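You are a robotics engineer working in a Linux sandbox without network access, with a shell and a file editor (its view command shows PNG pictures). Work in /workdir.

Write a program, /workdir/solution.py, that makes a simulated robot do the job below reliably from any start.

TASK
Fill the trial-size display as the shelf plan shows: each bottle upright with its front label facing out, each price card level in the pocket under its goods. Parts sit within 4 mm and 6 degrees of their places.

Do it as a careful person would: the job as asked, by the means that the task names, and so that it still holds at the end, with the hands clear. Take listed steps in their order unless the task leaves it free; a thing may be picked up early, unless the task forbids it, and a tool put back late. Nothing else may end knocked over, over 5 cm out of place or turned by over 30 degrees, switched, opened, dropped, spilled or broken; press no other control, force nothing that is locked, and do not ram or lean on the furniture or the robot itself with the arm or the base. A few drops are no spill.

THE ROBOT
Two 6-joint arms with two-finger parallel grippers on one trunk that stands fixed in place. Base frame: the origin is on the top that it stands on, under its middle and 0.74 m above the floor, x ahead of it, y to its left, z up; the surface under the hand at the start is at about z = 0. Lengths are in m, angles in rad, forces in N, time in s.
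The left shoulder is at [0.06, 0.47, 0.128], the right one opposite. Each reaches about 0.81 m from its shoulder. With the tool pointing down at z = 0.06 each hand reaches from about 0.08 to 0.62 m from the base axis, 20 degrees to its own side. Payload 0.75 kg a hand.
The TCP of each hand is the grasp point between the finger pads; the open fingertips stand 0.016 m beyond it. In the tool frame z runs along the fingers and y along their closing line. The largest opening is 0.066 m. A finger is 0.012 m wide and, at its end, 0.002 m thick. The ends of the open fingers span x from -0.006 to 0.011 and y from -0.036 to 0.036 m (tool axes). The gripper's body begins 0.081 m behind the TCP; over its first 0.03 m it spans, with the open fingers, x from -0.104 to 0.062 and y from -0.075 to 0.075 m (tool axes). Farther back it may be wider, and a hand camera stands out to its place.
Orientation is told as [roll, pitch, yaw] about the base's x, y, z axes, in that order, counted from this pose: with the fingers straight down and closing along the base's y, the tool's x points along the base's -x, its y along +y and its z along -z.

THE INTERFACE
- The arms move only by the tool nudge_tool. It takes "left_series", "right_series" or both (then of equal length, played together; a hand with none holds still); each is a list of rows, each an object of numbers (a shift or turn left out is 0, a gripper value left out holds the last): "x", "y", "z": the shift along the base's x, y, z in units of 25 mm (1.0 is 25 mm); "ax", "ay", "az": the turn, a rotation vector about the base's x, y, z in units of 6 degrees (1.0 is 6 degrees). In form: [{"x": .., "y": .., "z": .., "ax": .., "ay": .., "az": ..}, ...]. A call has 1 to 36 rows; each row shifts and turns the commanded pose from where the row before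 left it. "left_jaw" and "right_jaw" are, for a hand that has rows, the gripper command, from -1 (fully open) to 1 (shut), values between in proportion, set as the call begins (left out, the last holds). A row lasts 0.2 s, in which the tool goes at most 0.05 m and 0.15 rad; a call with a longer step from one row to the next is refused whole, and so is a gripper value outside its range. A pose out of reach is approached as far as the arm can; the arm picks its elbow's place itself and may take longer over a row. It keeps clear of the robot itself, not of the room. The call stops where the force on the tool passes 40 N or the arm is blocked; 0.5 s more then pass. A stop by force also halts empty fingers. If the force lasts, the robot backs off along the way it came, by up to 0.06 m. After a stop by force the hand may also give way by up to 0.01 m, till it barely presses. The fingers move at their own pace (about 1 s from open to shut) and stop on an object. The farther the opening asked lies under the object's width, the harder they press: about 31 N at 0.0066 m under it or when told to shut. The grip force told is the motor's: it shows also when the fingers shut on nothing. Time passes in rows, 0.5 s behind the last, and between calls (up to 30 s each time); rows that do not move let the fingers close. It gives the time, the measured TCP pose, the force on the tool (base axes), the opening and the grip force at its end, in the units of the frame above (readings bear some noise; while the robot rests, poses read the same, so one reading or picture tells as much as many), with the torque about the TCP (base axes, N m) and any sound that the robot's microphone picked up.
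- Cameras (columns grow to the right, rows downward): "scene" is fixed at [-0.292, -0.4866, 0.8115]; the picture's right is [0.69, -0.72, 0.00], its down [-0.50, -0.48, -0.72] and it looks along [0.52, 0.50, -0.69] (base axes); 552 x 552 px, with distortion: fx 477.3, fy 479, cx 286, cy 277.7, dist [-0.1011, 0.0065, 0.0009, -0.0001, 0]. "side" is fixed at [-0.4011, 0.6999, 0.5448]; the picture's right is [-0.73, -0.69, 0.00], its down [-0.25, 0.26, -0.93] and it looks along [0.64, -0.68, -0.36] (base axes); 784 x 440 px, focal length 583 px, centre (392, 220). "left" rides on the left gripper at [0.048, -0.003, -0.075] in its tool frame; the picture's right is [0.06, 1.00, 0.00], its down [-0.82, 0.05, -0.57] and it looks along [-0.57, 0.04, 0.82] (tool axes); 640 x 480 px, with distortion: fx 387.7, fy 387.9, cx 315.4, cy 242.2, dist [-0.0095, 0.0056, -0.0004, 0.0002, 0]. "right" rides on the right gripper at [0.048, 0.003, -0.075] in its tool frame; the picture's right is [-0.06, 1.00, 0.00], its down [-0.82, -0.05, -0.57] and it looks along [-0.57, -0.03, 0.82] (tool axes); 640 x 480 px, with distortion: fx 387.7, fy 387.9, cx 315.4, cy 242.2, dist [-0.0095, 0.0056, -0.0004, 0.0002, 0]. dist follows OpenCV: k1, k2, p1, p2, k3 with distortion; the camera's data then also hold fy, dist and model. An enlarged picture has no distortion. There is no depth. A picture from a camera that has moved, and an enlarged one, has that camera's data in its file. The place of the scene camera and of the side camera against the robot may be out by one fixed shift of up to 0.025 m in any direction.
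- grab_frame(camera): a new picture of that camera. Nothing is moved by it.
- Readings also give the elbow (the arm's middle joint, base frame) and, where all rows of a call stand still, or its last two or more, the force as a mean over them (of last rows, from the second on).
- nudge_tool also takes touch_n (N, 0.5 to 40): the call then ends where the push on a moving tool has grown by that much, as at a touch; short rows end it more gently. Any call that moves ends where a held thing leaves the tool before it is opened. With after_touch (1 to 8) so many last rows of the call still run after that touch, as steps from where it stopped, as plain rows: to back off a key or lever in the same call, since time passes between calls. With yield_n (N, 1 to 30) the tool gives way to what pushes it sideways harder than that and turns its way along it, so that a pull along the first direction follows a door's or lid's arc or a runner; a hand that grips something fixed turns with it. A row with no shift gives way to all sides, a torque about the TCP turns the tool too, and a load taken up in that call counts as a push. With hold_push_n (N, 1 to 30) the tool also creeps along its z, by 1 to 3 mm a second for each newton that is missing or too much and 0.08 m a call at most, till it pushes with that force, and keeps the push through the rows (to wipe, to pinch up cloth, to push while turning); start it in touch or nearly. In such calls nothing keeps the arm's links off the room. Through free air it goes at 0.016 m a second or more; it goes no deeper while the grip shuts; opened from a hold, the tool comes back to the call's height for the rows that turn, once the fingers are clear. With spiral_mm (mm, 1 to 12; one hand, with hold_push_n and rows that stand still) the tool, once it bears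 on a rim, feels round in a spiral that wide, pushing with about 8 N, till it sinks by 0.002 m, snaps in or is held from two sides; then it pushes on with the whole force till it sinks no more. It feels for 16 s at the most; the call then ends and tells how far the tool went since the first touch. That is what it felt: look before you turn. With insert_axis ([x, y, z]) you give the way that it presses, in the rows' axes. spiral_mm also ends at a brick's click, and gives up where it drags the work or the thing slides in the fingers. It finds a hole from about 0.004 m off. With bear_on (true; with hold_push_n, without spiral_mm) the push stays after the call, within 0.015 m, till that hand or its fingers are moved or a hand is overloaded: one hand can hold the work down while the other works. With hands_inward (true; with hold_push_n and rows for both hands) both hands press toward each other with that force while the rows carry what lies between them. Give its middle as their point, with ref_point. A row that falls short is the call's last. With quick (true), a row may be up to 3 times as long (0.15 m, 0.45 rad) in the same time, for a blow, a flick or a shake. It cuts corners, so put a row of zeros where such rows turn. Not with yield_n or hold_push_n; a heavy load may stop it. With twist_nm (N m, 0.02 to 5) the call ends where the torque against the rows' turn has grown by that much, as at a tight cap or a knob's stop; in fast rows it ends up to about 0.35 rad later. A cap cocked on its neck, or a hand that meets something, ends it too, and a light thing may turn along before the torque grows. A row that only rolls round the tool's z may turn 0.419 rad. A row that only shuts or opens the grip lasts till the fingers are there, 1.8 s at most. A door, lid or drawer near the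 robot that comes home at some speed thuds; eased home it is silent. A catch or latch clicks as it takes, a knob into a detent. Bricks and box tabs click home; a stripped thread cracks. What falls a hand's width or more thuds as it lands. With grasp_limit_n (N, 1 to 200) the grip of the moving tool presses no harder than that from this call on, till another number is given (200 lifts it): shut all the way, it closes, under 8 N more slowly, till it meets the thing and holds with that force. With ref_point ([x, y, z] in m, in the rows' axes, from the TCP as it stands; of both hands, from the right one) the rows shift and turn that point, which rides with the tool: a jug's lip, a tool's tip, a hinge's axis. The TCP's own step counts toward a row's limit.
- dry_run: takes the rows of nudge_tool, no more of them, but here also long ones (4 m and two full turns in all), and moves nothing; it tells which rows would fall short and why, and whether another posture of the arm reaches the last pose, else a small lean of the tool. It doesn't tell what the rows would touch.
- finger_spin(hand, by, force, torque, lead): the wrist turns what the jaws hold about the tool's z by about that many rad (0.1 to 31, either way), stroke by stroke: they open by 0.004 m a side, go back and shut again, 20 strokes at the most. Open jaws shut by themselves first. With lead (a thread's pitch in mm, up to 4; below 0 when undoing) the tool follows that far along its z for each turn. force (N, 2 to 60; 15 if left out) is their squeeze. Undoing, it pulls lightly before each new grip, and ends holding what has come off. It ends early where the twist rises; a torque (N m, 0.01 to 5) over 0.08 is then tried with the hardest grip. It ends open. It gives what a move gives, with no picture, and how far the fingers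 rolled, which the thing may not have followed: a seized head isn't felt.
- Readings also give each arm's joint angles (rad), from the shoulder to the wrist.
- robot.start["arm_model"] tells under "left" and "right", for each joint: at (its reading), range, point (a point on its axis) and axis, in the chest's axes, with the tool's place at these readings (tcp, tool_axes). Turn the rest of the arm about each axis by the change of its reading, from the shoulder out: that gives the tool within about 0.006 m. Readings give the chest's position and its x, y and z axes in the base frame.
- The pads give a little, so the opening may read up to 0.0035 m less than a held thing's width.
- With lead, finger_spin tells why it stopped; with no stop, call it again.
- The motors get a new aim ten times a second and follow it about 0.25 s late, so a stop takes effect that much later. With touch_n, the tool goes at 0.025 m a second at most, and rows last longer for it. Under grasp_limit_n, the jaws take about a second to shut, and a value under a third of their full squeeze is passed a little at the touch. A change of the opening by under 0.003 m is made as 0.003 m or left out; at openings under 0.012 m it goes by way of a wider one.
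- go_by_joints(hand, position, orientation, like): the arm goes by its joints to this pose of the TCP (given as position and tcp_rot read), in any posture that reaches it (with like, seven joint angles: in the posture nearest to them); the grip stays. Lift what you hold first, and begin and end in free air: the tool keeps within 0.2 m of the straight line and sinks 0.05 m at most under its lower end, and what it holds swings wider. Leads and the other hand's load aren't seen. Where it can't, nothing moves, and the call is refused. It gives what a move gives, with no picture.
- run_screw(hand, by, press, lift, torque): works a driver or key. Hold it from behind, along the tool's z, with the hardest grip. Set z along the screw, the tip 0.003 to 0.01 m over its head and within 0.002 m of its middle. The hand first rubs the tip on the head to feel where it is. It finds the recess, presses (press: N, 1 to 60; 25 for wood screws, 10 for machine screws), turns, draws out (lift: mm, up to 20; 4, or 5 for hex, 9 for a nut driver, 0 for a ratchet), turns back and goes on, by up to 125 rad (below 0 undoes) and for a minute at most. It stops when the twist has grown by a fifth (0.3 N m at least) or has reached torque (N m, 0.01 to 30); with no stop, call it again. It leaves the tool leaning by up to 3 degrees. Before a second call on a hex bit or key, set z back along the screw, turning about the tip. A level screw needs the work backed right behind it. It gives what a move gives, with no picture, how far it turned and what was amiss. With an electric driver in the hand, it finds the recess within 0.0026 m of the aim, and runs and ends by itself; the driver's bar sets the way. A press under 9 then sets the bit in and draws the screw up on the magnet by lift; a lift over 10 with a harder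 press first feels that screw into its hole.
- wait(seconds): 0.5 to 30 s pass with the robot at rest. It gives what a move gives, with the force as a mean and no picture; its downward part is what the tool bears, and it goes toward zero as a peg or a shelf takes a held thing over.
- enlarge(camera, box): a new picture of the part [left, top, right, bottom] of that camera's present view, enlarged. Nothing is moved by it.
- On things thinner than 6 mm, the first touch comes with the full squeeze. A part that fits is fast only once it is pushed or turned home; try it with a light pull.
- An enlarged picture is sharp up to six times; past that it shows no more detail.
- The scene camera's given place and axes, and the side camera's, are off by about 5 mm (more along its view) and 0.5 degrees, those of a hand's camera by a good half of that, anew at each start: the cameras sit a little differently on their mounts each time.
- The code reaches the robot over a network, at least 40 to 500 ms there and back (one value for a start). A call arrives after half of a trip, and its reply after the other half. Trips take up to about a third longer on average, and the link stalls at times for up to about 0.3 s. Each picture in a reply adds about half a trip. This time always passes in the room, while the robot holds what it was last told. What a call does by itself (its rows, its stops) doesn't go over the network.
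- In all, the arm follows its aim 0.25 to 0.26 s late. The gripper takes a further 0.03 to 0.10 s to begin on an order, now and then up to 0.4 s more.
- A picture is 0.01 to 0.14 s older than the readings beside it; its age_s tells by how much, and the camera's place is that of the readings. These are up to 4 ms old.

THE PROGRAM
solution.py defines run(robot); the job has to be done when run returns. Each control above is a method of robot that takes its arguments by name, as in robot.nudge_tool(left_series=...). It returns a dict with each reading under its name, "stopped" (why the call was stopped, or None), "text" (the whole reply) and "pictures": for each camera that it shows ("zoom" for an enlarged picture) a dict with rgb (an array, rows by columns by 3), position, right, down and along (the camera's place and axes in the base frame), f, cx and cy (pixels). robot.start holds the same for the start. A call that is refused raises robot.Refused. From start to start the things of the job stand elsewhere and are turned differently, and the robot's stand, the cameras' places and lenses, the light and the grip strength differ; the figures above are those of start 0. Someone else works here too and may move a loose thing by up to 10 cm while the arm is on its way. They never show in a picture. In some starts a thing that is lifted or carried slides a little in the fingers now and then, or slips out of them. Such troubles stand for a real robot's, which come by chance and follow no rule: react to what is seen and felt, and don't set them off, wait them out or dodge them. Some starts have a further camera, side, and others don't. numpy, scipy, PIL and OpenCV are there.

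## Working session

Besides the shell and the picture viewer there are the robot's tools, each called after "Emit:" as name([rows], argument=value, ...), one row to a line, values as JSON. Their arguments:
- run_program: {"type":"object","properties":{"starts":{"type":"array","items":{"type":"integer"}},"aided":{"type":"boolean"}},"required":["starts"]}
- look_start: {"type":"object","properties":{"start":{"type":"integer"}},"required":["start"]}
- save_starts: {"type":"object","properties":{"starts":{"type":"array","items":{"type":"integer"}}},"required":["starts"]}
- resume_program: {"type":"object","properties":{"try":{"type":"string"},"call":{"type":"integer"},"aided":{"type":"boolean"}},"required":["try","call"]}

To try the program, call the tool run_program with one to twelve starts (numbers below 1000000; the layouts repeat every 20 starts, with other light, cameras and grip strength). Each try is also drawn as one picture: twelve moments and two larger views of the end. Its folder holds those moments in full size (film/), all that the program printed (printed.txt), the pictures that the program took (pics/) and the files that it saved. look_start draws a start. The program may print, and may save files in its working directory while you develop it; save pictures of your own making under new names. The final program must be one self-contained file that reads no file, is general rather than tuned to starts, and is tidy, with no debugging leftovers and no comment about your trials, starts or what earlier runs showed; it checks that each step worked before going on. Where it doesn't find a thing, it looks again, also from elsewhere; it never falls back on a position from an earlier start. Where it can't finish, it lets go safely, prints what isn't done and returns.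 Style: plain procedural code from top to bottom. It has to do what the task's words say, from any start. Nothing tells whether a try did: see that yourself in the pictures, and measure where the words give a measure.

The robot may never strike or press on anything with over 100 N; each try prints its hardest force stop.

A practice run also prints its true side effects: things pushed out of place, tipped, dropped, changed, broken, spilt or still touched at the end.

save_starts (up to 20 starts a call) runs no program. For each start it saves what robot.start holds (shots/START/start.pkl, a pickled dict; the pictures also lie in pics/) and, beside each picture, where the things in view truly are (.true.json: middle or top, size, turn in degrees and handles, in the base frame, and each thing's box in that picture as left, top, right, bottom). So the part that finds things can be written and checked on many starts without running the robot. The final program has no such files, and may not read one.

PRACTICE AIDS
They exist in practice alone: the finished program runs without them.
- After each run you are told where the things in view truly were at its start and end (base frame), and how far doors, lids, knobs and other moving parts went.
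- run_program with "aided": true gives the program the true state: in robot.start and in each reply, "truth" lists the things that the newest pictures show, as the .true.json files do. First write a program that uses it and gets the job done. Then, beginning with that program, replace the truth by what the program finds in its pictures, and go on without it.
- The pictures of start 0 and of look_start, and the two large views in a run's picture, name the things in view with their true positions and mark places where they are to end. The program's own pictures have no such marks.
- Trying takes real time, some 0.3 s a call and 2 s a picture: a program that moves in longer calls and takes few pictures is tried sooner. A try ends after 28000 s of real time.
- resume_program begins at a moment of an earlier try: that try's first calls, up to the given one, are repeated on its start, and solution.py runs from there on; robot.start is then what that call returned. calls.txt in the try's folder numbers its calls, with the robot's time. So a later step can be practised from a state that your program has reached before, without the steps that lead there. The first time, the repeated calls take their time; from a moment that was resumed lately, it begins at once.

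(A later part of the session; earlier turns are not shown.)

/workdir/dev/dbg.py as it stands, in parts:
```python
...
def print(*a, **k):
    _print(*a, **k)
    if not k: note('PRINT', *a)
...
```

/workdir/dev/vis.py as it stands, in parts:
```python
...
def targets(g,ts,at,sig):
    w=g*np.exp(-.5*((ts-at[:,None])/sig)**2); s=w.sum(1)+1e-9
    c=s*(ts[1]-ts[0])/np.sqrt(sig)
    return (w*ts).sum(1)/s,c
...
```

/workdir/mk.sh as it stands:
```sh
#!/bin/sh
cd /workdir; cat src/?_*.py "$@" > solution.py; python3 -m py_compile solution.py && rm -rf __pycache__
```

Emit:
run_program(starts=[251,247,257,240,253,222], aided=true)

```text
start 251: the program ran to its end; ended at 1950 s after 1078 calls; force stops 0; side effects: none; picture: runs/041_start251/film.png
truly, at the start (base frame, m): trial floor cleaner bottle middle [0.202, -0.206, 0.073], turned 10.0 degrees; trial floor cleaner bottle middle [0.373, 0.388, 0.073], turned 95.0 degrees; trial floor cleaner price card middle [0.202, 0.034, 0.031], turned -90.0 degrees; trial disinfectant bottle middle [0.252, 0.302, 0.066], turned 174.0 degrees; trial disinfectant bottle middle [0.485, -0.206, 0.066], turned 176.0 degrees; trial disinfectant price card middle [0.202, 0.218, 0.031], turned -90.0 degrees; trial toilet cleaner bottle middle [0.373, -0.21, 0.075], turned -104.0 degrees; trial toilet cleaner bottle middle [0.308, 0.388, 0.075], turned -74.0 degrees; trial toilet cleaner price card middle [0.202, -0.058, 0.031], turned -90.0 degrees; trial bathroom cleaner bottle middle [0.294, -0.218, 0.073], turned 85.0 degrees; trial bathroom cleaner bottle middle [0.499, 0.389, 0.073], turned -121.0 degrees; trial bathroom cleaner price card middle [0.202, 0.126, 0.031], turned -90.0 degrees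; shelf plan middle [0.565, 0.08, 0.133], turned -90.0 degrees; lavender tester bottle middle [0.3, -0.355, 0.046], turned -78.0 degrees; sandal tester bottle middle [0.22, -0.355, 0.046], turned -82.0 degrees; lime tester bottle middle [0.38, -0.355, 0.046], turned -110.0 degrees
truly, at the end (base frame, m): trial floor cleaner bottle middle [0.33, 0.215, 0.115], turned -90.0 degrees; trial floor cleaner bottle middle [0.397, 0.215, 0.145], turned -91.0 degrees; trial floor cleaner price card middle [0.281, 0.215, 0.038], turned -90.0 degrees; trial disinfectant bottle middle [0.397, 0.124, 0.138], turned -91.0 degrees; trial disinfectant bottle middle [0.329, 0.127, 0.108], turned -90.0 degrees; trial disinfectant price card middle [0.281, 0.125, 0.038], turned -90.0 degrees; trial toilet cleaner bottle middle [0.33, 0.036, 0.117], turned -90.0 degrees; trial toilet cleaner bottle middle [0.398, 0.035, 0.147], turned -90.0 degrees; trial toilet cleaner price card middle [0.281, 0.037, 0.038], turned -90.0 degrees; trial bathroom cleaner bottle middle [0.398, -0.055, 0.145], turned -92.0 degrees; trial bathroom cleaner bottle middle [0.329, -0.056, 0.115], turned -91.0 degrees; trial bathroom cleaner price card middle [0.281, -0.054, 0.038], turned -90.0 degrees; tester card middle [0.201, -0.61, 0.033], turned -90.0 degrees; sandal tester bottle middle [0.22, -0.355, 0.046], turned -82.0 degrees; green spray cap middle [0.235, -0.43, 0.013], turned -90.0 degrees; orange spray cap middle [0.295, -0.43, 0.013], turned -90.0 degrees
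pick: toppled
Recovering from a mishap with the disinfectant bottle.
pick: toppled
Recovering from a mishap with the bathroom cleaner bottle.
mem 349 cpu 185 pics 364 calls 1078 time 1949.5

start 247: the program ran to its end; ended at 2805 s after 1307 calls; force stops 0; side effects: none; picture: runs/041_start247/film.png
truly, at the start (base frame, m): trial floor cleaner bottle middle [0.166, -0.202, 0.073], turned -82.0 degrees; trial floor cleaner bottle middle [0.361, 0.336, 0.073], turned 104.0 degrees; trial floor cleaner price card middle [0.202, 0.034, 0.031], turned -90.0 degrees; trial disinfectant bottle middle [0.251, 0.221, 0.066], turned 42.0 degrees; trial disinfectant bottle middle [0.46, -0.224, 0.066], turned 165.0 degrees; trial disinfectant price card middle [0.202, 0.218, 0.031], turned -90.0 degrees; trial toilet cleaner bottle middle [0.374, -0.206, 0.075], turned -146.0 degrees; trial toilet cleaner bottle middle [0.284, 0.369, 0.075], turned -81.0 degrees; trial toilet cleaner price card middle [0.202, -0.058, 0.031], turned -90.0 degrees; trial bathroom cleaner bottle middle [0.244, -0.192, 0.073], turned 83.0 degrees; trial bathroom cleaner bottle middle [0.485, 0.392, 0.073], turned -154.0 degrees; trial bathroom cleaner price card middle [0.202, 0.126, 0.031], turned -90.0 degrees; lavender tester bottle middle [0.3, -0.355, 0.046], turned -78.0 degrees; lime tester bottle middle [0.38, -0.355, 0.046], turned -110.0 degrees; sandal tester bottle middle [0.22, -0.355, 0.046], turned -82.0 degrees; shelf plan middle [0.596, 0.08, 0.133], turned -94.0 degrees
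truly, at the end (base frame, m): trial floor cleaner bottle middle [0.329, 0.214, 0.115], turned -90.0 degrees; trial floor cleaner bottle middle [0.397, 0.214, 0.145], turned -91.0 degrees; trial floor cleaner price card middle [0.281, 0.215, 0.038], turned -90.0 degrees; trial disinfectant bottle middle [0.396, 0.124, 0.138], turned -90.0 degrees; trial disinfectant bottle middle [0.328, 0.124, 0.108], turned -91.0 degrees; trial disinfectant price card middle [0.281, 0.125, 0.038], turned -90.0 degrees; trial toilet cleaner bottle middle [0.33, 0.036, 0.117], turned -90.0 degrees; trial toilet cleaner bottle middle [0.397, 0.034, 0.147], turned -91.0 degrees; trial toilet cleaner price card middle [0.28, 0.034, 0.038], turned -90.0 degrees; trial bathroom cleaner bottle middle [0.398, -0.056, 0.145], turned -89.0 degrees; trial bathroom cleaner bottle middle [0.329, -0.053, 0.115], turned -89.0 degrees; trial bathroom cleaner price card middle [0.281, -0.055, 0.038], turned -90.0 degrees; tester card middle [0.201, -0.61, 0.033], turned -90.0 degrees; sandal tester bottle middle [0.22, -0.355, 0.046], turned -82.0 degrees; green spray cap middle [0.235, -0.43, 0.013], turned -90.0 degrees; orange spray cap middle [0.295, -0.43, 0.013], turned -90.0 degrees
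pick: the left arm stopped: stopped in row 8 (left hand): the held thing left the tool; the commanded pose is now th
Recovering from a mishap with the disinfectant bottle.
pick: toppled
Recovering from a mishap with the disinfectant bottle.
deliver: the left arm stopped: stopped in row 5 (left hand): the held thing left the tool; the commanded pose is now th
Recovering from a mishap with the floor cleaner bottle.
pick: toppled
Recovering from a mishap with the bathroom cleaner bottle.
mem 386 cpu 249 pics 438 calls 1307 time 2803.9

start 257: the program ran to its end; ended at 3070 s after 1461 calls; force stops 0; side effects: none; picture: runs/041_start257/film.png
truly, at the start (base frame, m): trial floor cleaner bottle middle [0.145, -0.008, 0.073], turned -59.0 degrees; trial floor cleaner bottle middle [0.389, 0.417, 0.073], turned -126.0 degrees; trial floor cleaner price card middle [0.202, 0.134, 0.031], turned -90.0 degrees; trial disinfectant bottle middle [0.23, 0.439, 0.023], turned 151.0 degrees; trial disinfectant bottle middle [0.541, -0.087, 0.066], turned 97.0 degrees; trial disinfectant price card middle [0.202, 0.318, 0.031], turned -90.0 degrees; trial toilet cleaner bottle middle [0.37, -0.131, 0.075], turned -106.0 degrees; trial toilet cleaner bottle middle [0.307, 0.452, 0.075], turned 100.0 degrees; trial toilet cleaner price card middle [0.202, 0.042, 0.031], turned -90.0 degrees; trial bathroom cleaner bottle middle [0.278, -0.041, 0.073], turned 103.0 degrees; trial bathroom cleaner bottle middle [0.499, 0.476, 0.073], turned -136.0 degrees; trial bathroom cleaner price card middle [0.202, 0.226, 0.031], turned -90.0 degrees; shelf plan middle [0.56, 0.184, 0.133], turned -95.0 degrees; tester leaflet middle [0.534, -0.51, 0.133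], turned -90.0 degrees; orange spray cap middle [0.295, -0.33, 0.013], turned -90.0 degrees; purple spray cap middle [0.355, -0.33, 0.013], turned -90.0 degrees
truly, at the end (base frame, m): trial floor cleaner bottle middle [0.33, 0.315, 0.115], turned -90.0 degrees; trial floor cleaner bottle middle [0.399, 0.314, 0.145], turned -89.0 degrees; trial floor cleaner price card middle [0.281, 0.315, 0.038], turned -90.0 degrees; trial disinfectant bottle middle [0.397, 0.224, 0.138], turned -91.0 degrees; trial disinfectant bottle middle [0.329, 0.224, 0.108], turned -90.0 degrees; trial disinfectant price card middle [0.281, 0.225, 0.038], turned -90.0 degrees; trial toilet cleaner bottle middle [0.329, 0.135, 0.117], turned -89.0 degrees; trial toilet cleaner bottle middle [0.397, 0.136, 0.147], turned -90.0 degrees; trial toilet cleaner price card middle [0.28, 0.135, 0.038], turned -90.0 degrees; trial bathroom cleaner bottle middle [0.329, 0.044, 0.115], turned -90.0 degrees; trial bathroom cleaner bottle middle [0.398, 0.045, 0.145], turned -89.0 degrees; trial bathroom cleaner price card middle [0.281, 0.044, 0.038], turned -90.0 degrees; tester card middle [0.201, -0.51, 0.033], turned -90.0 degrees; green spray cap middle [0.235, -0.33, 0.013], turned -90.0 degrees; sandal tester bottle middle [0.22, -0.255, 0.046], turned -82.0 degrees; orange spray cap middle [0.295, -0.33, 0.013], turned -90.0 degrees
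pick: the left arm stopped: out of reach
Recovering from a mishap with the disinfectant bottle.
pick: the left arm stopped: out of reach
Recovering from a mishap with the disinfectant bottle.
pick: toppled
Recovering from a mishap with the floor cleaner bottle.
pick: toppled
Recovering from a mishap with the toilet cleaner bottle.
pick: the left arm stopped: out of reach
Recovering from a mishap with the floor cleaner bottle.
pick: the disinfectant bottle is not to be seen where it was
Recovering from a mishap with the disinfectant bottle.
mem 420 cpu 425 pics 514 calls 1461 time 3068.6

start 240: the program ran to its end; ended at 2174 s after 1167 calls; force stops 0; side effects: none; picture: runs/041_start240/film.png
truly, at the start (base frame, m): trial floor cleaner bottle middle [0.073, -0.242, 0.073], turned 119.0 degrees; trial floor cleaner bottle middle [0.37, 0.285, 0.073], turned 94.0 degrees; trial floor cleaner price card middle [0.202, -0.066, 0.031], turned -90.0 degrees; trial disinfectant bottle middle [0.191, 0.272, 0.066], turned 12.0 degrees; trial disinfectant bottle middle [0.458, -0.311, 0.066], turned 177.0 degrees; trial disinfectant price card middle [0.202, 0.118, 0.031], turned -90.0 degrees; trial toilet cleaner bottle middle [0.369, -0.335, 0.075], turned -107.0 degrees; trial toilet cleaner bottle middle [0.3, 0.245, 0.075], turned -74.0 degrees; trial toilet cleaner price card middle [0.202, -0.158, 0.031], turned -90.0 degrees; trial bathroom cleaner bottle middle [0.238, -0.175, 0.073], turned 91.0 degrees; trial bathroom cleaner bottle middle [0.471, 0.286, 0.073], turned -152.0 degrees; trial bathroom cleaner price card middle [0.202, 0.026, 0.031], turned -90.0 degrees; lime tester bottle middle [0.38, -0.455, 0.046], turned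 -110.0 degrees; lavender tester bottle middle [0.3, -0.455, 0.046], turned -78.0 degrees; sandal tester bottle middle [0.22, -0.455, 0.046], turned -82.0 degrees; purple spray cap middle [0.355, -0.53, 0.013], turned -90.0 degrees
truly, at the end (base frame, m): trial floor cleaner bottle middle [0.329, 0.115, 0.115], turned -90.0 degrees; trial floor cleaner bottle middle [0.398, 0.114, 0.145], turned -90.0 degrees; trial floor cleaner price card middle [0.281, 0.114, 0.038], turned -90.0 degrees; trial disinfectant bottle middle [0.397, 0.025, 0.138], turned -91.0 degrees; trial disinfectant bottle middle [0.33, 0.026, 0.108], turned -90.0 degrees; trial disinfectant price card middle [0.28, 0.025, 0.038], turned -90.0 degrees; trial toilet cleaner bottle middle [0.399, -0.064, 0.147], turned -90.0 degrees; trial toilet cleaner bottle middle [0.329, -0.064, 0.117], turned -90.0 degrees; trial toilet cleaner price card middle [0.28, -0.066, 0.038], turned -90.0 degrees; trial bathroom cleaner bottle middle [0.398, -0.155, 0.145], turned -90.0 degrees; trial bathroom cleaner bottle middle [0.33, -0.154, 0.115], turned -90.0 degrees; trial bathroom cleaner price card middle [0.28, -0.154, 0.038], turned -90.0 degrees; sandal tester bottle middle [0.22, -0.455, 0.046], turned -82.0 degrees; green spray cap middle [0.235, -0.53, 0.013], turned -90.0 degrees; lavender tester bottle middle [0.3, -0.455, 0.046], turned -78.0 degrees; orange spray cap middle [0.295, -0.53, 0.013], turned -90.0 degrees
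pick: toppled
Recovering from a mishap with the bathroom cleaner bottle.
pick: the bathroom cleaner bottle is not where it was
Recovering from a mishap with the bathroom cleaner bottle.
pick: toppled
Recovering from a mishap with the disinfectant bottle.
mem 354 cpu 191 pics 417 calls 1167 time 2173.3

start 253: the program ran to its end; ended at 2207 s after 1235 calls; force stops 0; side effects: none; picture: runs/041_start253/film.png
truly, at the start (base frame, m): trial floor cleaner bottle middle [0.123, -0.158, 0.073], turned -16.0 degrees; trial floor cleaner bottle middle [0.4, 0.349, 0.073], turned 68.0 degrees; trial floor cleaner price card middle [0.202, 0.034, 0.031], turned -90.0 degrees; trial disinfectant bottle middle [0.124, 0.305, 0.066], turned 6.0 degrees; trial disinfectant bottle middle [0.467, -0.197, 0.066], turned 180.0 degrees; trial disinfectant price card middle [0.202, 0.218, 0.031], turned -90.0 degrees; trial toilet cleaner bottle middle [0.375, -0.19, 0.075], turned 131.0 degrees; trial toilet cleaner bottle middle [0.288, 0.355, 0.075], turned 76.0 degrees; trial toilet cleaner price card middle [0.202, -0.058, 0.031], turned -90.0 degrees; trial bathroom cleaner bottle middle [0.278, -0.209, 0.073], turned 63.0 degrees; trial bathroom cleaner bottle middle [0.547, 0.357, 0.073], turned -138.0 degrees; trial bathroom cleaner price card middle [0.202, 0.126, 0.031], turned -90.0 degrees; lavender tester bottle middle [0.3, -0.355, 0.046], turned -78.0 degrees; shelf plan middle [0.603, 0.08, 0.133], turned -90.0 degrees; lime tester bottle middle [0.38, -0.355, 0.046], turned -110.0 degrees; sandal tester bottle middle [0.22, -0.355, 0.046], turned -82.0 degrees
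truly, at the end (base frame, m): trial floor cleaner bottle middle [0.33, 0.215, 0.115], turned -90.0 degrees; trial floor cleaner bottle middle [0.398, 0.214, 0.145], turned -91.0 degrees; trial floor cleaner price card middle [0.281, 0.214, 0.038], turned -90.0 degrees; trial disinfectant bottle middle [0.397, 0.125, 0.138], turned -90.0 degrees; trial disinfectant bottle middle [0.331, 0.124, 0.108], turned -91.0 degrees; trial disinfectant price card middle [0.281, 0.124, 0.038], turned -90.0 degrees; trial toilet cleaner bottle middle [0.33, 0.034, 0.117], turned -89.0 degrees; trial toilet cleaner bottle middle [0.398, 0.035, 0.147], turned -89.0 degrees; trial toilet cleaner price card middle [0.281, 0.036, 0.038], turned -90.0 degrees; trial bathroom cleaner bottle middle [0.397, -0.054, 0.145], turned -91.0 degrees; trial bathroom cleaner bottle middle [0.328, -0.055, 0.115], turned -89.0 degrees; trial bathroom cleaner price card middle [0.281, -0.055, 0.038], turned -90.0 degrees; tester card middle [0.201, -0.61, 0.033], turned -90.0 degrees; sandal tester bottle middle [0.22, -0.355, 0.046], turned -82.0 degrees; green spray cap middle [0.235, -0.43, 0.013], turned -90.0 degrees; orange spray cap middle [0.295, -0.43, 0.013], turned -90.0 degrees
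pick: the disinfectant card is not to be seen where it was
Recovering from a mishap with the disinfectant card.
pick: toppled
Recovering from a mishap with the toilet cleaner bottle.
pick: toppled
Recovering from a mishap with the disinfectant bottle.
mem 370 cpu 181 pics 390 calls 1235 time 2206.5

start 222: the program ran to its end; ended at 2436 s after 1251 calls; force stops 0; side effects: none; picture: runs/041_start222/film.png
truly, at the start (base frame, m): trial floor cleaner bottle middle [0.118, -0.145, 0.073], turned -69.0 degrees; trial floor cleaner bottle middle [0.384, 0.3, 0.073], turned -73.0 degrees; trial floor cleaner price card middle [0.202, -0.016, 0.031], turned -90.0 degrees; trial disinfectant bottle middle [0.122, 0.198, 0.066], turned 71.0 degrees; trial disinfectant bottle middle [0.525, -0.259, 0.066], turned -158.0 degrees; trial disinfectant price card middle [0.202, 0.168, 0.031], turned -90.0 degrees; trial toilet cleaner bottle middle [0.369, -0.256, 0.075], turned 44.0 degrees; trial toilet cleaner bottle middle [0.28, 0.309, 0.075], turned -96.0 degrees; trial toilet cleaner price card middle [0.202, -0.108, 0.031], turned -90.0 degrees; trial bathroom cleaner bottle middle [0.21, -0.196, 0.073], turned 78.0 degrees; trial bathroom cleaner bottle middle [0.466, 0.288, 0.073], turned -96.0 degrees; trial bathroom cleaner price card middle [0.202, 0.076, 0.031], turned -90.0 degrees; lavender tester bottle middle [0.3, -0.405, 0.046], turned -78.0 degrees; lime tester bottle middle [0.38, -0.405, 0.046], turned -110.0 degrees; sandal tester bottle middle [0.22, -0.405, 0.046], turned -82.0 degrees; purple spray cap middle [0.355, -0.48, 0.013], turned -90.0 degrees
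truly, at the end (base frame, m): trial floor cleaner bottle middle [0.329, 0.164, 0.115], turned -90.0 degrees; trial floor cleaner bottle middle [0.398, 0.164, 0.145], turned -91.0 degrees; trial floor cleaner price card middle [0.28, 0.165, 0.038], turned -90.0 degrees; trial disinfectant bottle middle [0.397, 0.075, 0.138], turned -90.0 degrees; trial disinfectant bottle middle [0.33, 0.076, 0.108], turned -89.0 degrees; trial disinfectant price card middle [0.28, 0.074, 0.038], turned -90.0 degrees; trial toilet cleaner bottle middle [0.397, -0.014, 0.147], turned -89.0 degrees; trial toilet cleaner bottle middle [0.329, -0.016, 0.117], turned -88.0 degrees; trial toilet cleaner price card middle [0.28, -0.016, 0.038], turned -90.0 degrees; trial bathroom cleaner bottle middle [0.396, -0.105, 0.145], turned -89.0 degrees; trial bathroom cleaner bottle middle [0.328, -0.106, 0.115], turned -90.0 degrees; trial bathroom cleaner price card middle [0.281, -0.105, 0.038], turned -90.0 degrees; sandal tester bottle middle [0.22, -0.405, 0.046], turned -82.0 degrees; green spray cap middle [0.235, -0.48, 0.013], turned -90.0 degrees; lavender tester bottle middle [0.3, -0.405, 0.046], turned -78.0 degrees; tester card middle [0.201, -0.66, 0.033], turned -90.0 degrees
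pick: toppled
Recovering from a mishap with the disinfectant bottle.
pick: toppled
Recovering from a mishap with the bathroom cleaner bottle.
mem 386 cpu 244 pics 408 calls 1251 time 2435.0
```

```bash
cd /workdir && ./mk.sh && grep -h -E "CARRY|BACKOFF|SHOVE|FAULT|STOP|PRINT" runs/041_start257/log.txt | sed "s/\[('left_contact_force.*('left hand/ left hand/; s/('right_contact.*//" | cut -c1-230; grep -c BACKOFF runs/041_*/log.txt; grep -h SHOVE runs/041_*/log.txt | cut -c1-200
```

```text
262 CARRY call 66 disinfectant bottle left cost 9.1 thick 45 [246.4 491.1  22.4] -> [380.9 218.7  71.2] az -15 pitch 68 cpu 0.5
292 STOP call 79 None  left hand out of reach, approached as far as the arm can', "row 4 (row 4: the arm would meet the robot's body; short by 0.008 m and 0.0 rad)"), 
292 PRINT pick: the left arm stopped: out of reach
292 PRINT Recovering from a mishap with the disinfectant bottle.
339 CARRY call 100 disinfectant bottle left cost 9.9 thick 45 [246.5 490.9  22.9] -> [380.9 218.7  71.2] az 165 pitch -60 cpu 1.0
367 STOP call 113 None  left hand out of reach, approached as far as the arm can', "row 4 (row 4: the arm would meet the robot's body; short by 0.004 m and 0.0 rad)"), 
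367 PRINT pick: the left arm stopped: out of reach
367 PRINT Recovering from a mishap with the disinfectant bottle.
414 CARRY call 134 floor cleaner card left cost 2.7 thick 1 [187.  127.6   3.5] -> [265.2 308.9  11.3] az 90 pitch 7 cpu 1.2
549 CARRY call 199 disinfectant card left cost 2.4 thick 1 [186.3 311.9   3.9] -> [265.1 218.9  11.3] az 90 pitch -0 cpu 0.9
671 CARRY call 260 disinfectant bottle left cost 8.0 thick 23 [246.5 490.9  22.9] -> [380.9 218.7  71.2] az -15 pitch 52 cpu 1.4
890 CARRY call 368 toilet cleaner card left cost 3.4 thick 1 [187.3  35.7   3.2] -> [265.  128.9  11.3] az 90 pitch -7 cpu 0.0
1005 CARRY call 426 bathroom cleaner card left cost 2.6 thick 1 [186.5 219.9   3.5] -> [264.8  38.9  11.3] az 90 pitch -0 cpu 0.0
1122 CARRY call 484 floor cleaner bottle left cost 0.8 thick 24 [373.8 411.5  -0.1] -> [381.  308.7  71.2] az -0 pitch 7 cpu 0.1
1153 FAULT topple floor cleaner bottle [105.  131.2] 260.0
1175 PRINT pick: toppled
1175 PRINT Recovering from a mishap with the floor cleaner bottle.
1202 SHOVE call 522 floor cleaner bottle left -0.03663685 [ 49.6 127.9  14.6] [49.7 53.1 26. ] [ 37.6 117.   26. ]
1260 CARRY call 546 floor cleaner bottle left cost 11.5 thick 56 [108.4 205.7  16.8] -> [120.  161.2   0. ] az -135 pitch 52 cpu 3.4
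1385 CARRY call 600 toilet cleaner bottle left cost 0.9 thick 22 [290.8 446.4  -0.8] -> [380.8 128.7  71.2] az -75 pitch 7 cpu 0.0
1432 FAULT topple toilet cleaner bottle [90.  71.2] 170.0
1458 PRINT pick: toppled
1458 PRINT Recovering from a mishap with the toilet cleaner bottle.
1497 CARRY call 648 toilet cleaner bottle left cost 9.0 thick 22 [137.1  47.7  16.4] -> [380.8 128.7  71.2] az 180 pitch -52 cpu 1.1
1696 CARRY RELAY call 743 floor cleaner bottle left cost 20.0 thick 56 [-18.1 237.2  15.5] -> [ 23.1 102.2  15.5] az -157 pitch -15 cpu 0.6
1718 STOP call 753 None  left hand out of reach, approached as far as the arm can', "row 4 (row 4: the arm would meet the robot's body; short by 0.004 m and 0.0 rad)"), 
1718 PRINT pick: the left arm stopped: out of reach
1718 PRINT Recovering from a mishap with the floor cleaner bottle.
1737 CARRY RELAY call 768 floor cleaner bottle left cost 23.2 thick 56 [-18.1 237.3  15.2] -> [ 47.9 116.   15.2] az -142 pitch -22 cpu 0.7
1844 CARRY call 820 floor cleaner bottle left cost 9.2 thick 56 [ 47.9 114.2  15.8] -> [381.  308.7  71.2] az 180 pitch -52 cpu 2.2
2189 CARRY call 992 bathroom cleaner bottle left cost 1.8 thick 24 [483.5 470.6   1.3] -> [380.6  38.7  71.2] az -45 pitch 15 cpu 3.9
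2314 CARRY call 1056 floor cleaner bottle left cost 0.9 thick 24 [128.7 -14.7  -0.9] -> [313.  308.8  41. ] az -15 pitch -0 cpu 0.0
2436 CARRY call 1122 disinfectant bottle right cost 5.4 thick 23 [524.6 -93.9   0.1] -> [120.   56.2   0. ] az 105 pitch 22 cpu 1.8
2452 PRINT pick: the disinfectant bottle is not to be seen where it was
2452 PRINT Recovering from a mishap with the disinfectant bottle.
2479 CARRY call 1142 toilet cleaner bottle left cost 5.0 thick 22 [ 353.3 -138.8   -0.5] -> [312.8 128.8  41. ] az -45 pitch 38 cpu 0.0
2620 CARRY call 1225 bathroom cleaner bottle left cost 3.0 thick 24 [261.8 -47.9  -0.9] -> [312.6  38.8  41. ] az 30 pitch 22 cpu 0.0
2772 CARRY call 1311 disinfectant bottle right cost 5.7 thick 23 [525.7 -94.4   0.5] -> [120.  -33.8   0. ] az -45 pitch -22 cpu 1.9
2893 CARRY call 1372 disinfectant bottle left cost 0.9 thick 23 [119.8 -34.7  -0.2] -> [312.9 218.8  41. ] az -15 pitch 7 cpu 0.0
3015 NO CARRY
3069 PRINT mem 420 cpu 425 pics 514 calls 1461 time 3068.6
runs/041_start222/log.txt:0
runs/041_start240/log.txt:0
runs/041_start247/log.txt:0
runs/041_start251/log.txt:0
runs/041_start253/log.txt:0
runs/041_start257/log.txt:0
1202 SHOVE call 522 floor cleaner bottle left -0.03663685 [ 49.6 127.9  14.6] [49.7 53.1 26. ] [ 37.6 117.   26. ]
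```

```bash
cd /workdir && ./mk.sh && wc -l solution.py && awk 'length>140' solution.py | wc -l && diff <(cat solution_v3.py) solution.py
```

```text
1977 solution.py
0
776,777c776,778
< # The robot keeps each hand 10 mm from its arm's foot, which is two upright cylinders of these radii and heights.
< FOOT_RADII, FOOT_HEIGHTS = np.array([(108, 38), (74, 158)]) * MM
---
> # The robot keeps the left hand 10 mm from these upright cylinders round its trunk and the arm's foot: x, y, radius and height.
> # For the right hand they are mirrored.
> BARRED = np.array([(0, 0, 50, 40), (-3, 0, 29, 100), (-20, 0, 18, 180), (-42, 0, 14, 270), (60, 470, 108, 38), (60, 470, 74, 158)]) * MM
818,819c819,820
< def room_by_foot(arm, q, gap):
<     """How much nearer to the arm's own foot the robot would let the hand go, at each of these joint readings."""
---
> def room_by_robot(arm, q, gap):
>     """How much nearer to itself the robot, which goes by its readings, would let the hand go at each of these."""
821,822c822,823
<     aside = np.hypot(x - SHOULDERS[arm.name][0], y - SHOULDERS[arm.name][1]) - FOOT_RADII
<     return (np.hypot(np.maximum(aside, 0), np.maximum(z - FOOT_HEIGHTS, 0)) - radius).min((-2, -1)) - 10 * MM
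---
>     aside = np.hypot(x - BARRED[:, 0], arm.side * y - BARRED[:, 1]) - BARRED[:, 2]
>     return (np.hypot(np.maximum(aside, 0), np.maximum(z - BARRED[:, 3], 0)) - radius).min((-2, -1)) - 10 * MM
839c840
<     return np.minimum(room, room_by_foot(arm, q, arm.gap))
---
>     return np.minimum(room, room_by_robot(arm, q, arm.gap))
940a942,952
> def send(world, arm, aims):
>     """Command the arm to these joint readings, one after the other."""
>     rows = []
>     for aim in tool_for(arm.name, np.array(aims)):
>         step, arm.aim = offset(aim, arm.aim), aim
>         parts = int(max(length(step[:3]) / .048, length(step[3:]) / .14)) + 1
>         rows += [dict(zip(('x', 'y', 'z', 'ax', 'ay', 'az'), map(float, step / parts / ROW_UNITS)))] * parts
>     for first in range(0, len(rows), 36):
>         command(world, arm, rows[first:first + 36])
> 
> 
948c960
<     q, slack, aims, rows = arm.q, 0, [], []
---
>     q, slack, aims = arm.q, 0, []
953,958c965
<     for aim in tool_for(arm.name, np.array(aims + aims[-1:] * 3 + [q + arm.sag])):
<         step, arm.aim = offset(aim, arm.aim), aim
<         parts = int(max(length(step[:3]) / .048, length(step[3:]) / .14)) + 1
<         rows += [dict(zip(('x', 'y', 'z', 'ax', 'ay', 'az'), map(float, step / parts / ROW_UNITS)))] * parts
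<     for first in range(0, len(rows), 36):
<         command(world, arm, rows[first:first + 36])
---
>     send(world, arm, aims + aims[-1:] * 3 + [q + arm.sag])
961a969,974
> def back_off(world, arm):
>     """Take the hand from the edge of the barred space, in one step toward where there is most room."""
>     q = readings_for(arm, pose(20 * MM * unit(rng.normal(size=(300, 3)))) @ true_tool(arm, arm.q))
>     send(world, arm, [q[np.argmax(clearance(world, arm, q) - (play(q) < 0))] + arm.sag] * 3)
> 
> 
963a977,978
>     if room_by_robot(arm, arm.q, arm.gap) < MM:
>         back_off(world, arm)
1578c1593
<         room = np.min([room, room_by_foot(arm, q[possible], hold.opening), room_by_foot(arm, hovering[possible], OPEN)], 0)
---
>         room = np.min([room, room_by_robot(arm, q[possible], hold.opening), room_by_robot(arm, hovering[possible], OPEN)], 0)
1677c1692
<         allowed = (play(q) > .05) & (room_by_foot(arm, q, 0) > 8 * MM)
---
>         allowed = (play(q) > .05) & (room_by_robot(arm, q, 0) > 8 * MM)
1916a1932
>     park(world, arm)
```

```bash
cd /workdir && cp solution.py solution_v4.py && rm -rf src_v4 && cp -r src src_v4 && python3 - <<'E'
import ast,re,collections
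s=open('solution.py').read()
t=ast.parse(s)
names=collections.Counter(re.findall(r'[A-Za-z_]\w*',s))
for n in t.body:
    if isinstance(n,(ast.FunctionDef,ast.ClassDef)):
        if names[n.name]<2: print('unused',n.name)
    elif isinstance(n,ast.Assign):
        for x in ast.walk(n.targets[0]):
            if isinstance(x,ast.Name) and names[x.id]<2: print('unused',x.id)
    elif isinstance(n,(ast.Import,ast.ImportFrom)):
        for a in n.names:
            if names[(a.asname or a.name).split('.')[0]]<2: print('unused import',a.name)
print([w for w in ('open(','pickle','truth','imwrite','np.save','np.load') if w in s])
E
grep -n "print(" solution.py; grep -n "#" solution.py | head -80
```

```text
unused run
[]
34:        print('%s: %s' % (step.__name__, trouble))
1917:    print('Recovering from a mishap with the %s.' % part.name)
1975:        print('Not done: nothing was put into the display.')
1977:        print('Not done: the %s %s %s.' % (place.kind, place.sort, ('in its pocket', 'in the back row', 'in the front row')[place.row]))
39:# ---------------------------------------------------------------- poses (4 x 4 matrices, or stacks of them)
105:# ---------------------------------------------------------------- the things, in mm
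106:# A thing's origin is the middle of its foot; its front faces -x and its z points up.
108:# How much an edge brightens each kind of channel, as weights on the roots of red, green and blue.
113:# sections: height, half depth, half width, side shift and squareness, from the foot to the top
114:# labels: half angle, foot and top of the front label and of the back label
115:# band, emblem: foot and top of the dark band and of the picture that only the front label has
116:# crisp: the share of its edges that a picture usually shows
351:# ---------------------------------------------------------------- the arms
358:# A finger and its root, each by two cross-sections in mm: z, extent in x, and extent outward from the pad.
365:# Where the left hand looks the top over from: x, y from the display's middle, z, azimuth and pitch.
366:# The right hand does the mirror image.
369:# What is calibrated for each arm, by its likely size: the joints' offsets, the place of the arm's foot,
370:# and the camera's pose on the hand.
448:# ---------------------------------------------------------------- pictures
758:# ---------------------------------------------------------------- keeping clear
776:# The robot keeps the left hand 10 mm from these upright cylinders round its trunk and the arm's foot: x, y, radius and height.
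777:# For the right hand they are mirrored.
925:# ---------------------------------------------------------------- moving
1016:# ---------------------------------------------------------------- looking
1183:# ---------------------------------------------------------------- finding and measuring the parts
1186:# Round the display, in mm: its clear pockets, the wall behind it, and on the right the other work with its leaning leaflet.
1189:# The space from which the arms keep while a bottle may stand anywhere.
1191:# A lane's three places, in the order in which they are filled: sort, x and z in mm.
1570:# ---------------------------------------------------------------- choosing moves
1573:# Where a card's foot is aimed, try by try, in mm from the middle of its pocket.
1756:# ---------------------------------------------------------------- carrying
```

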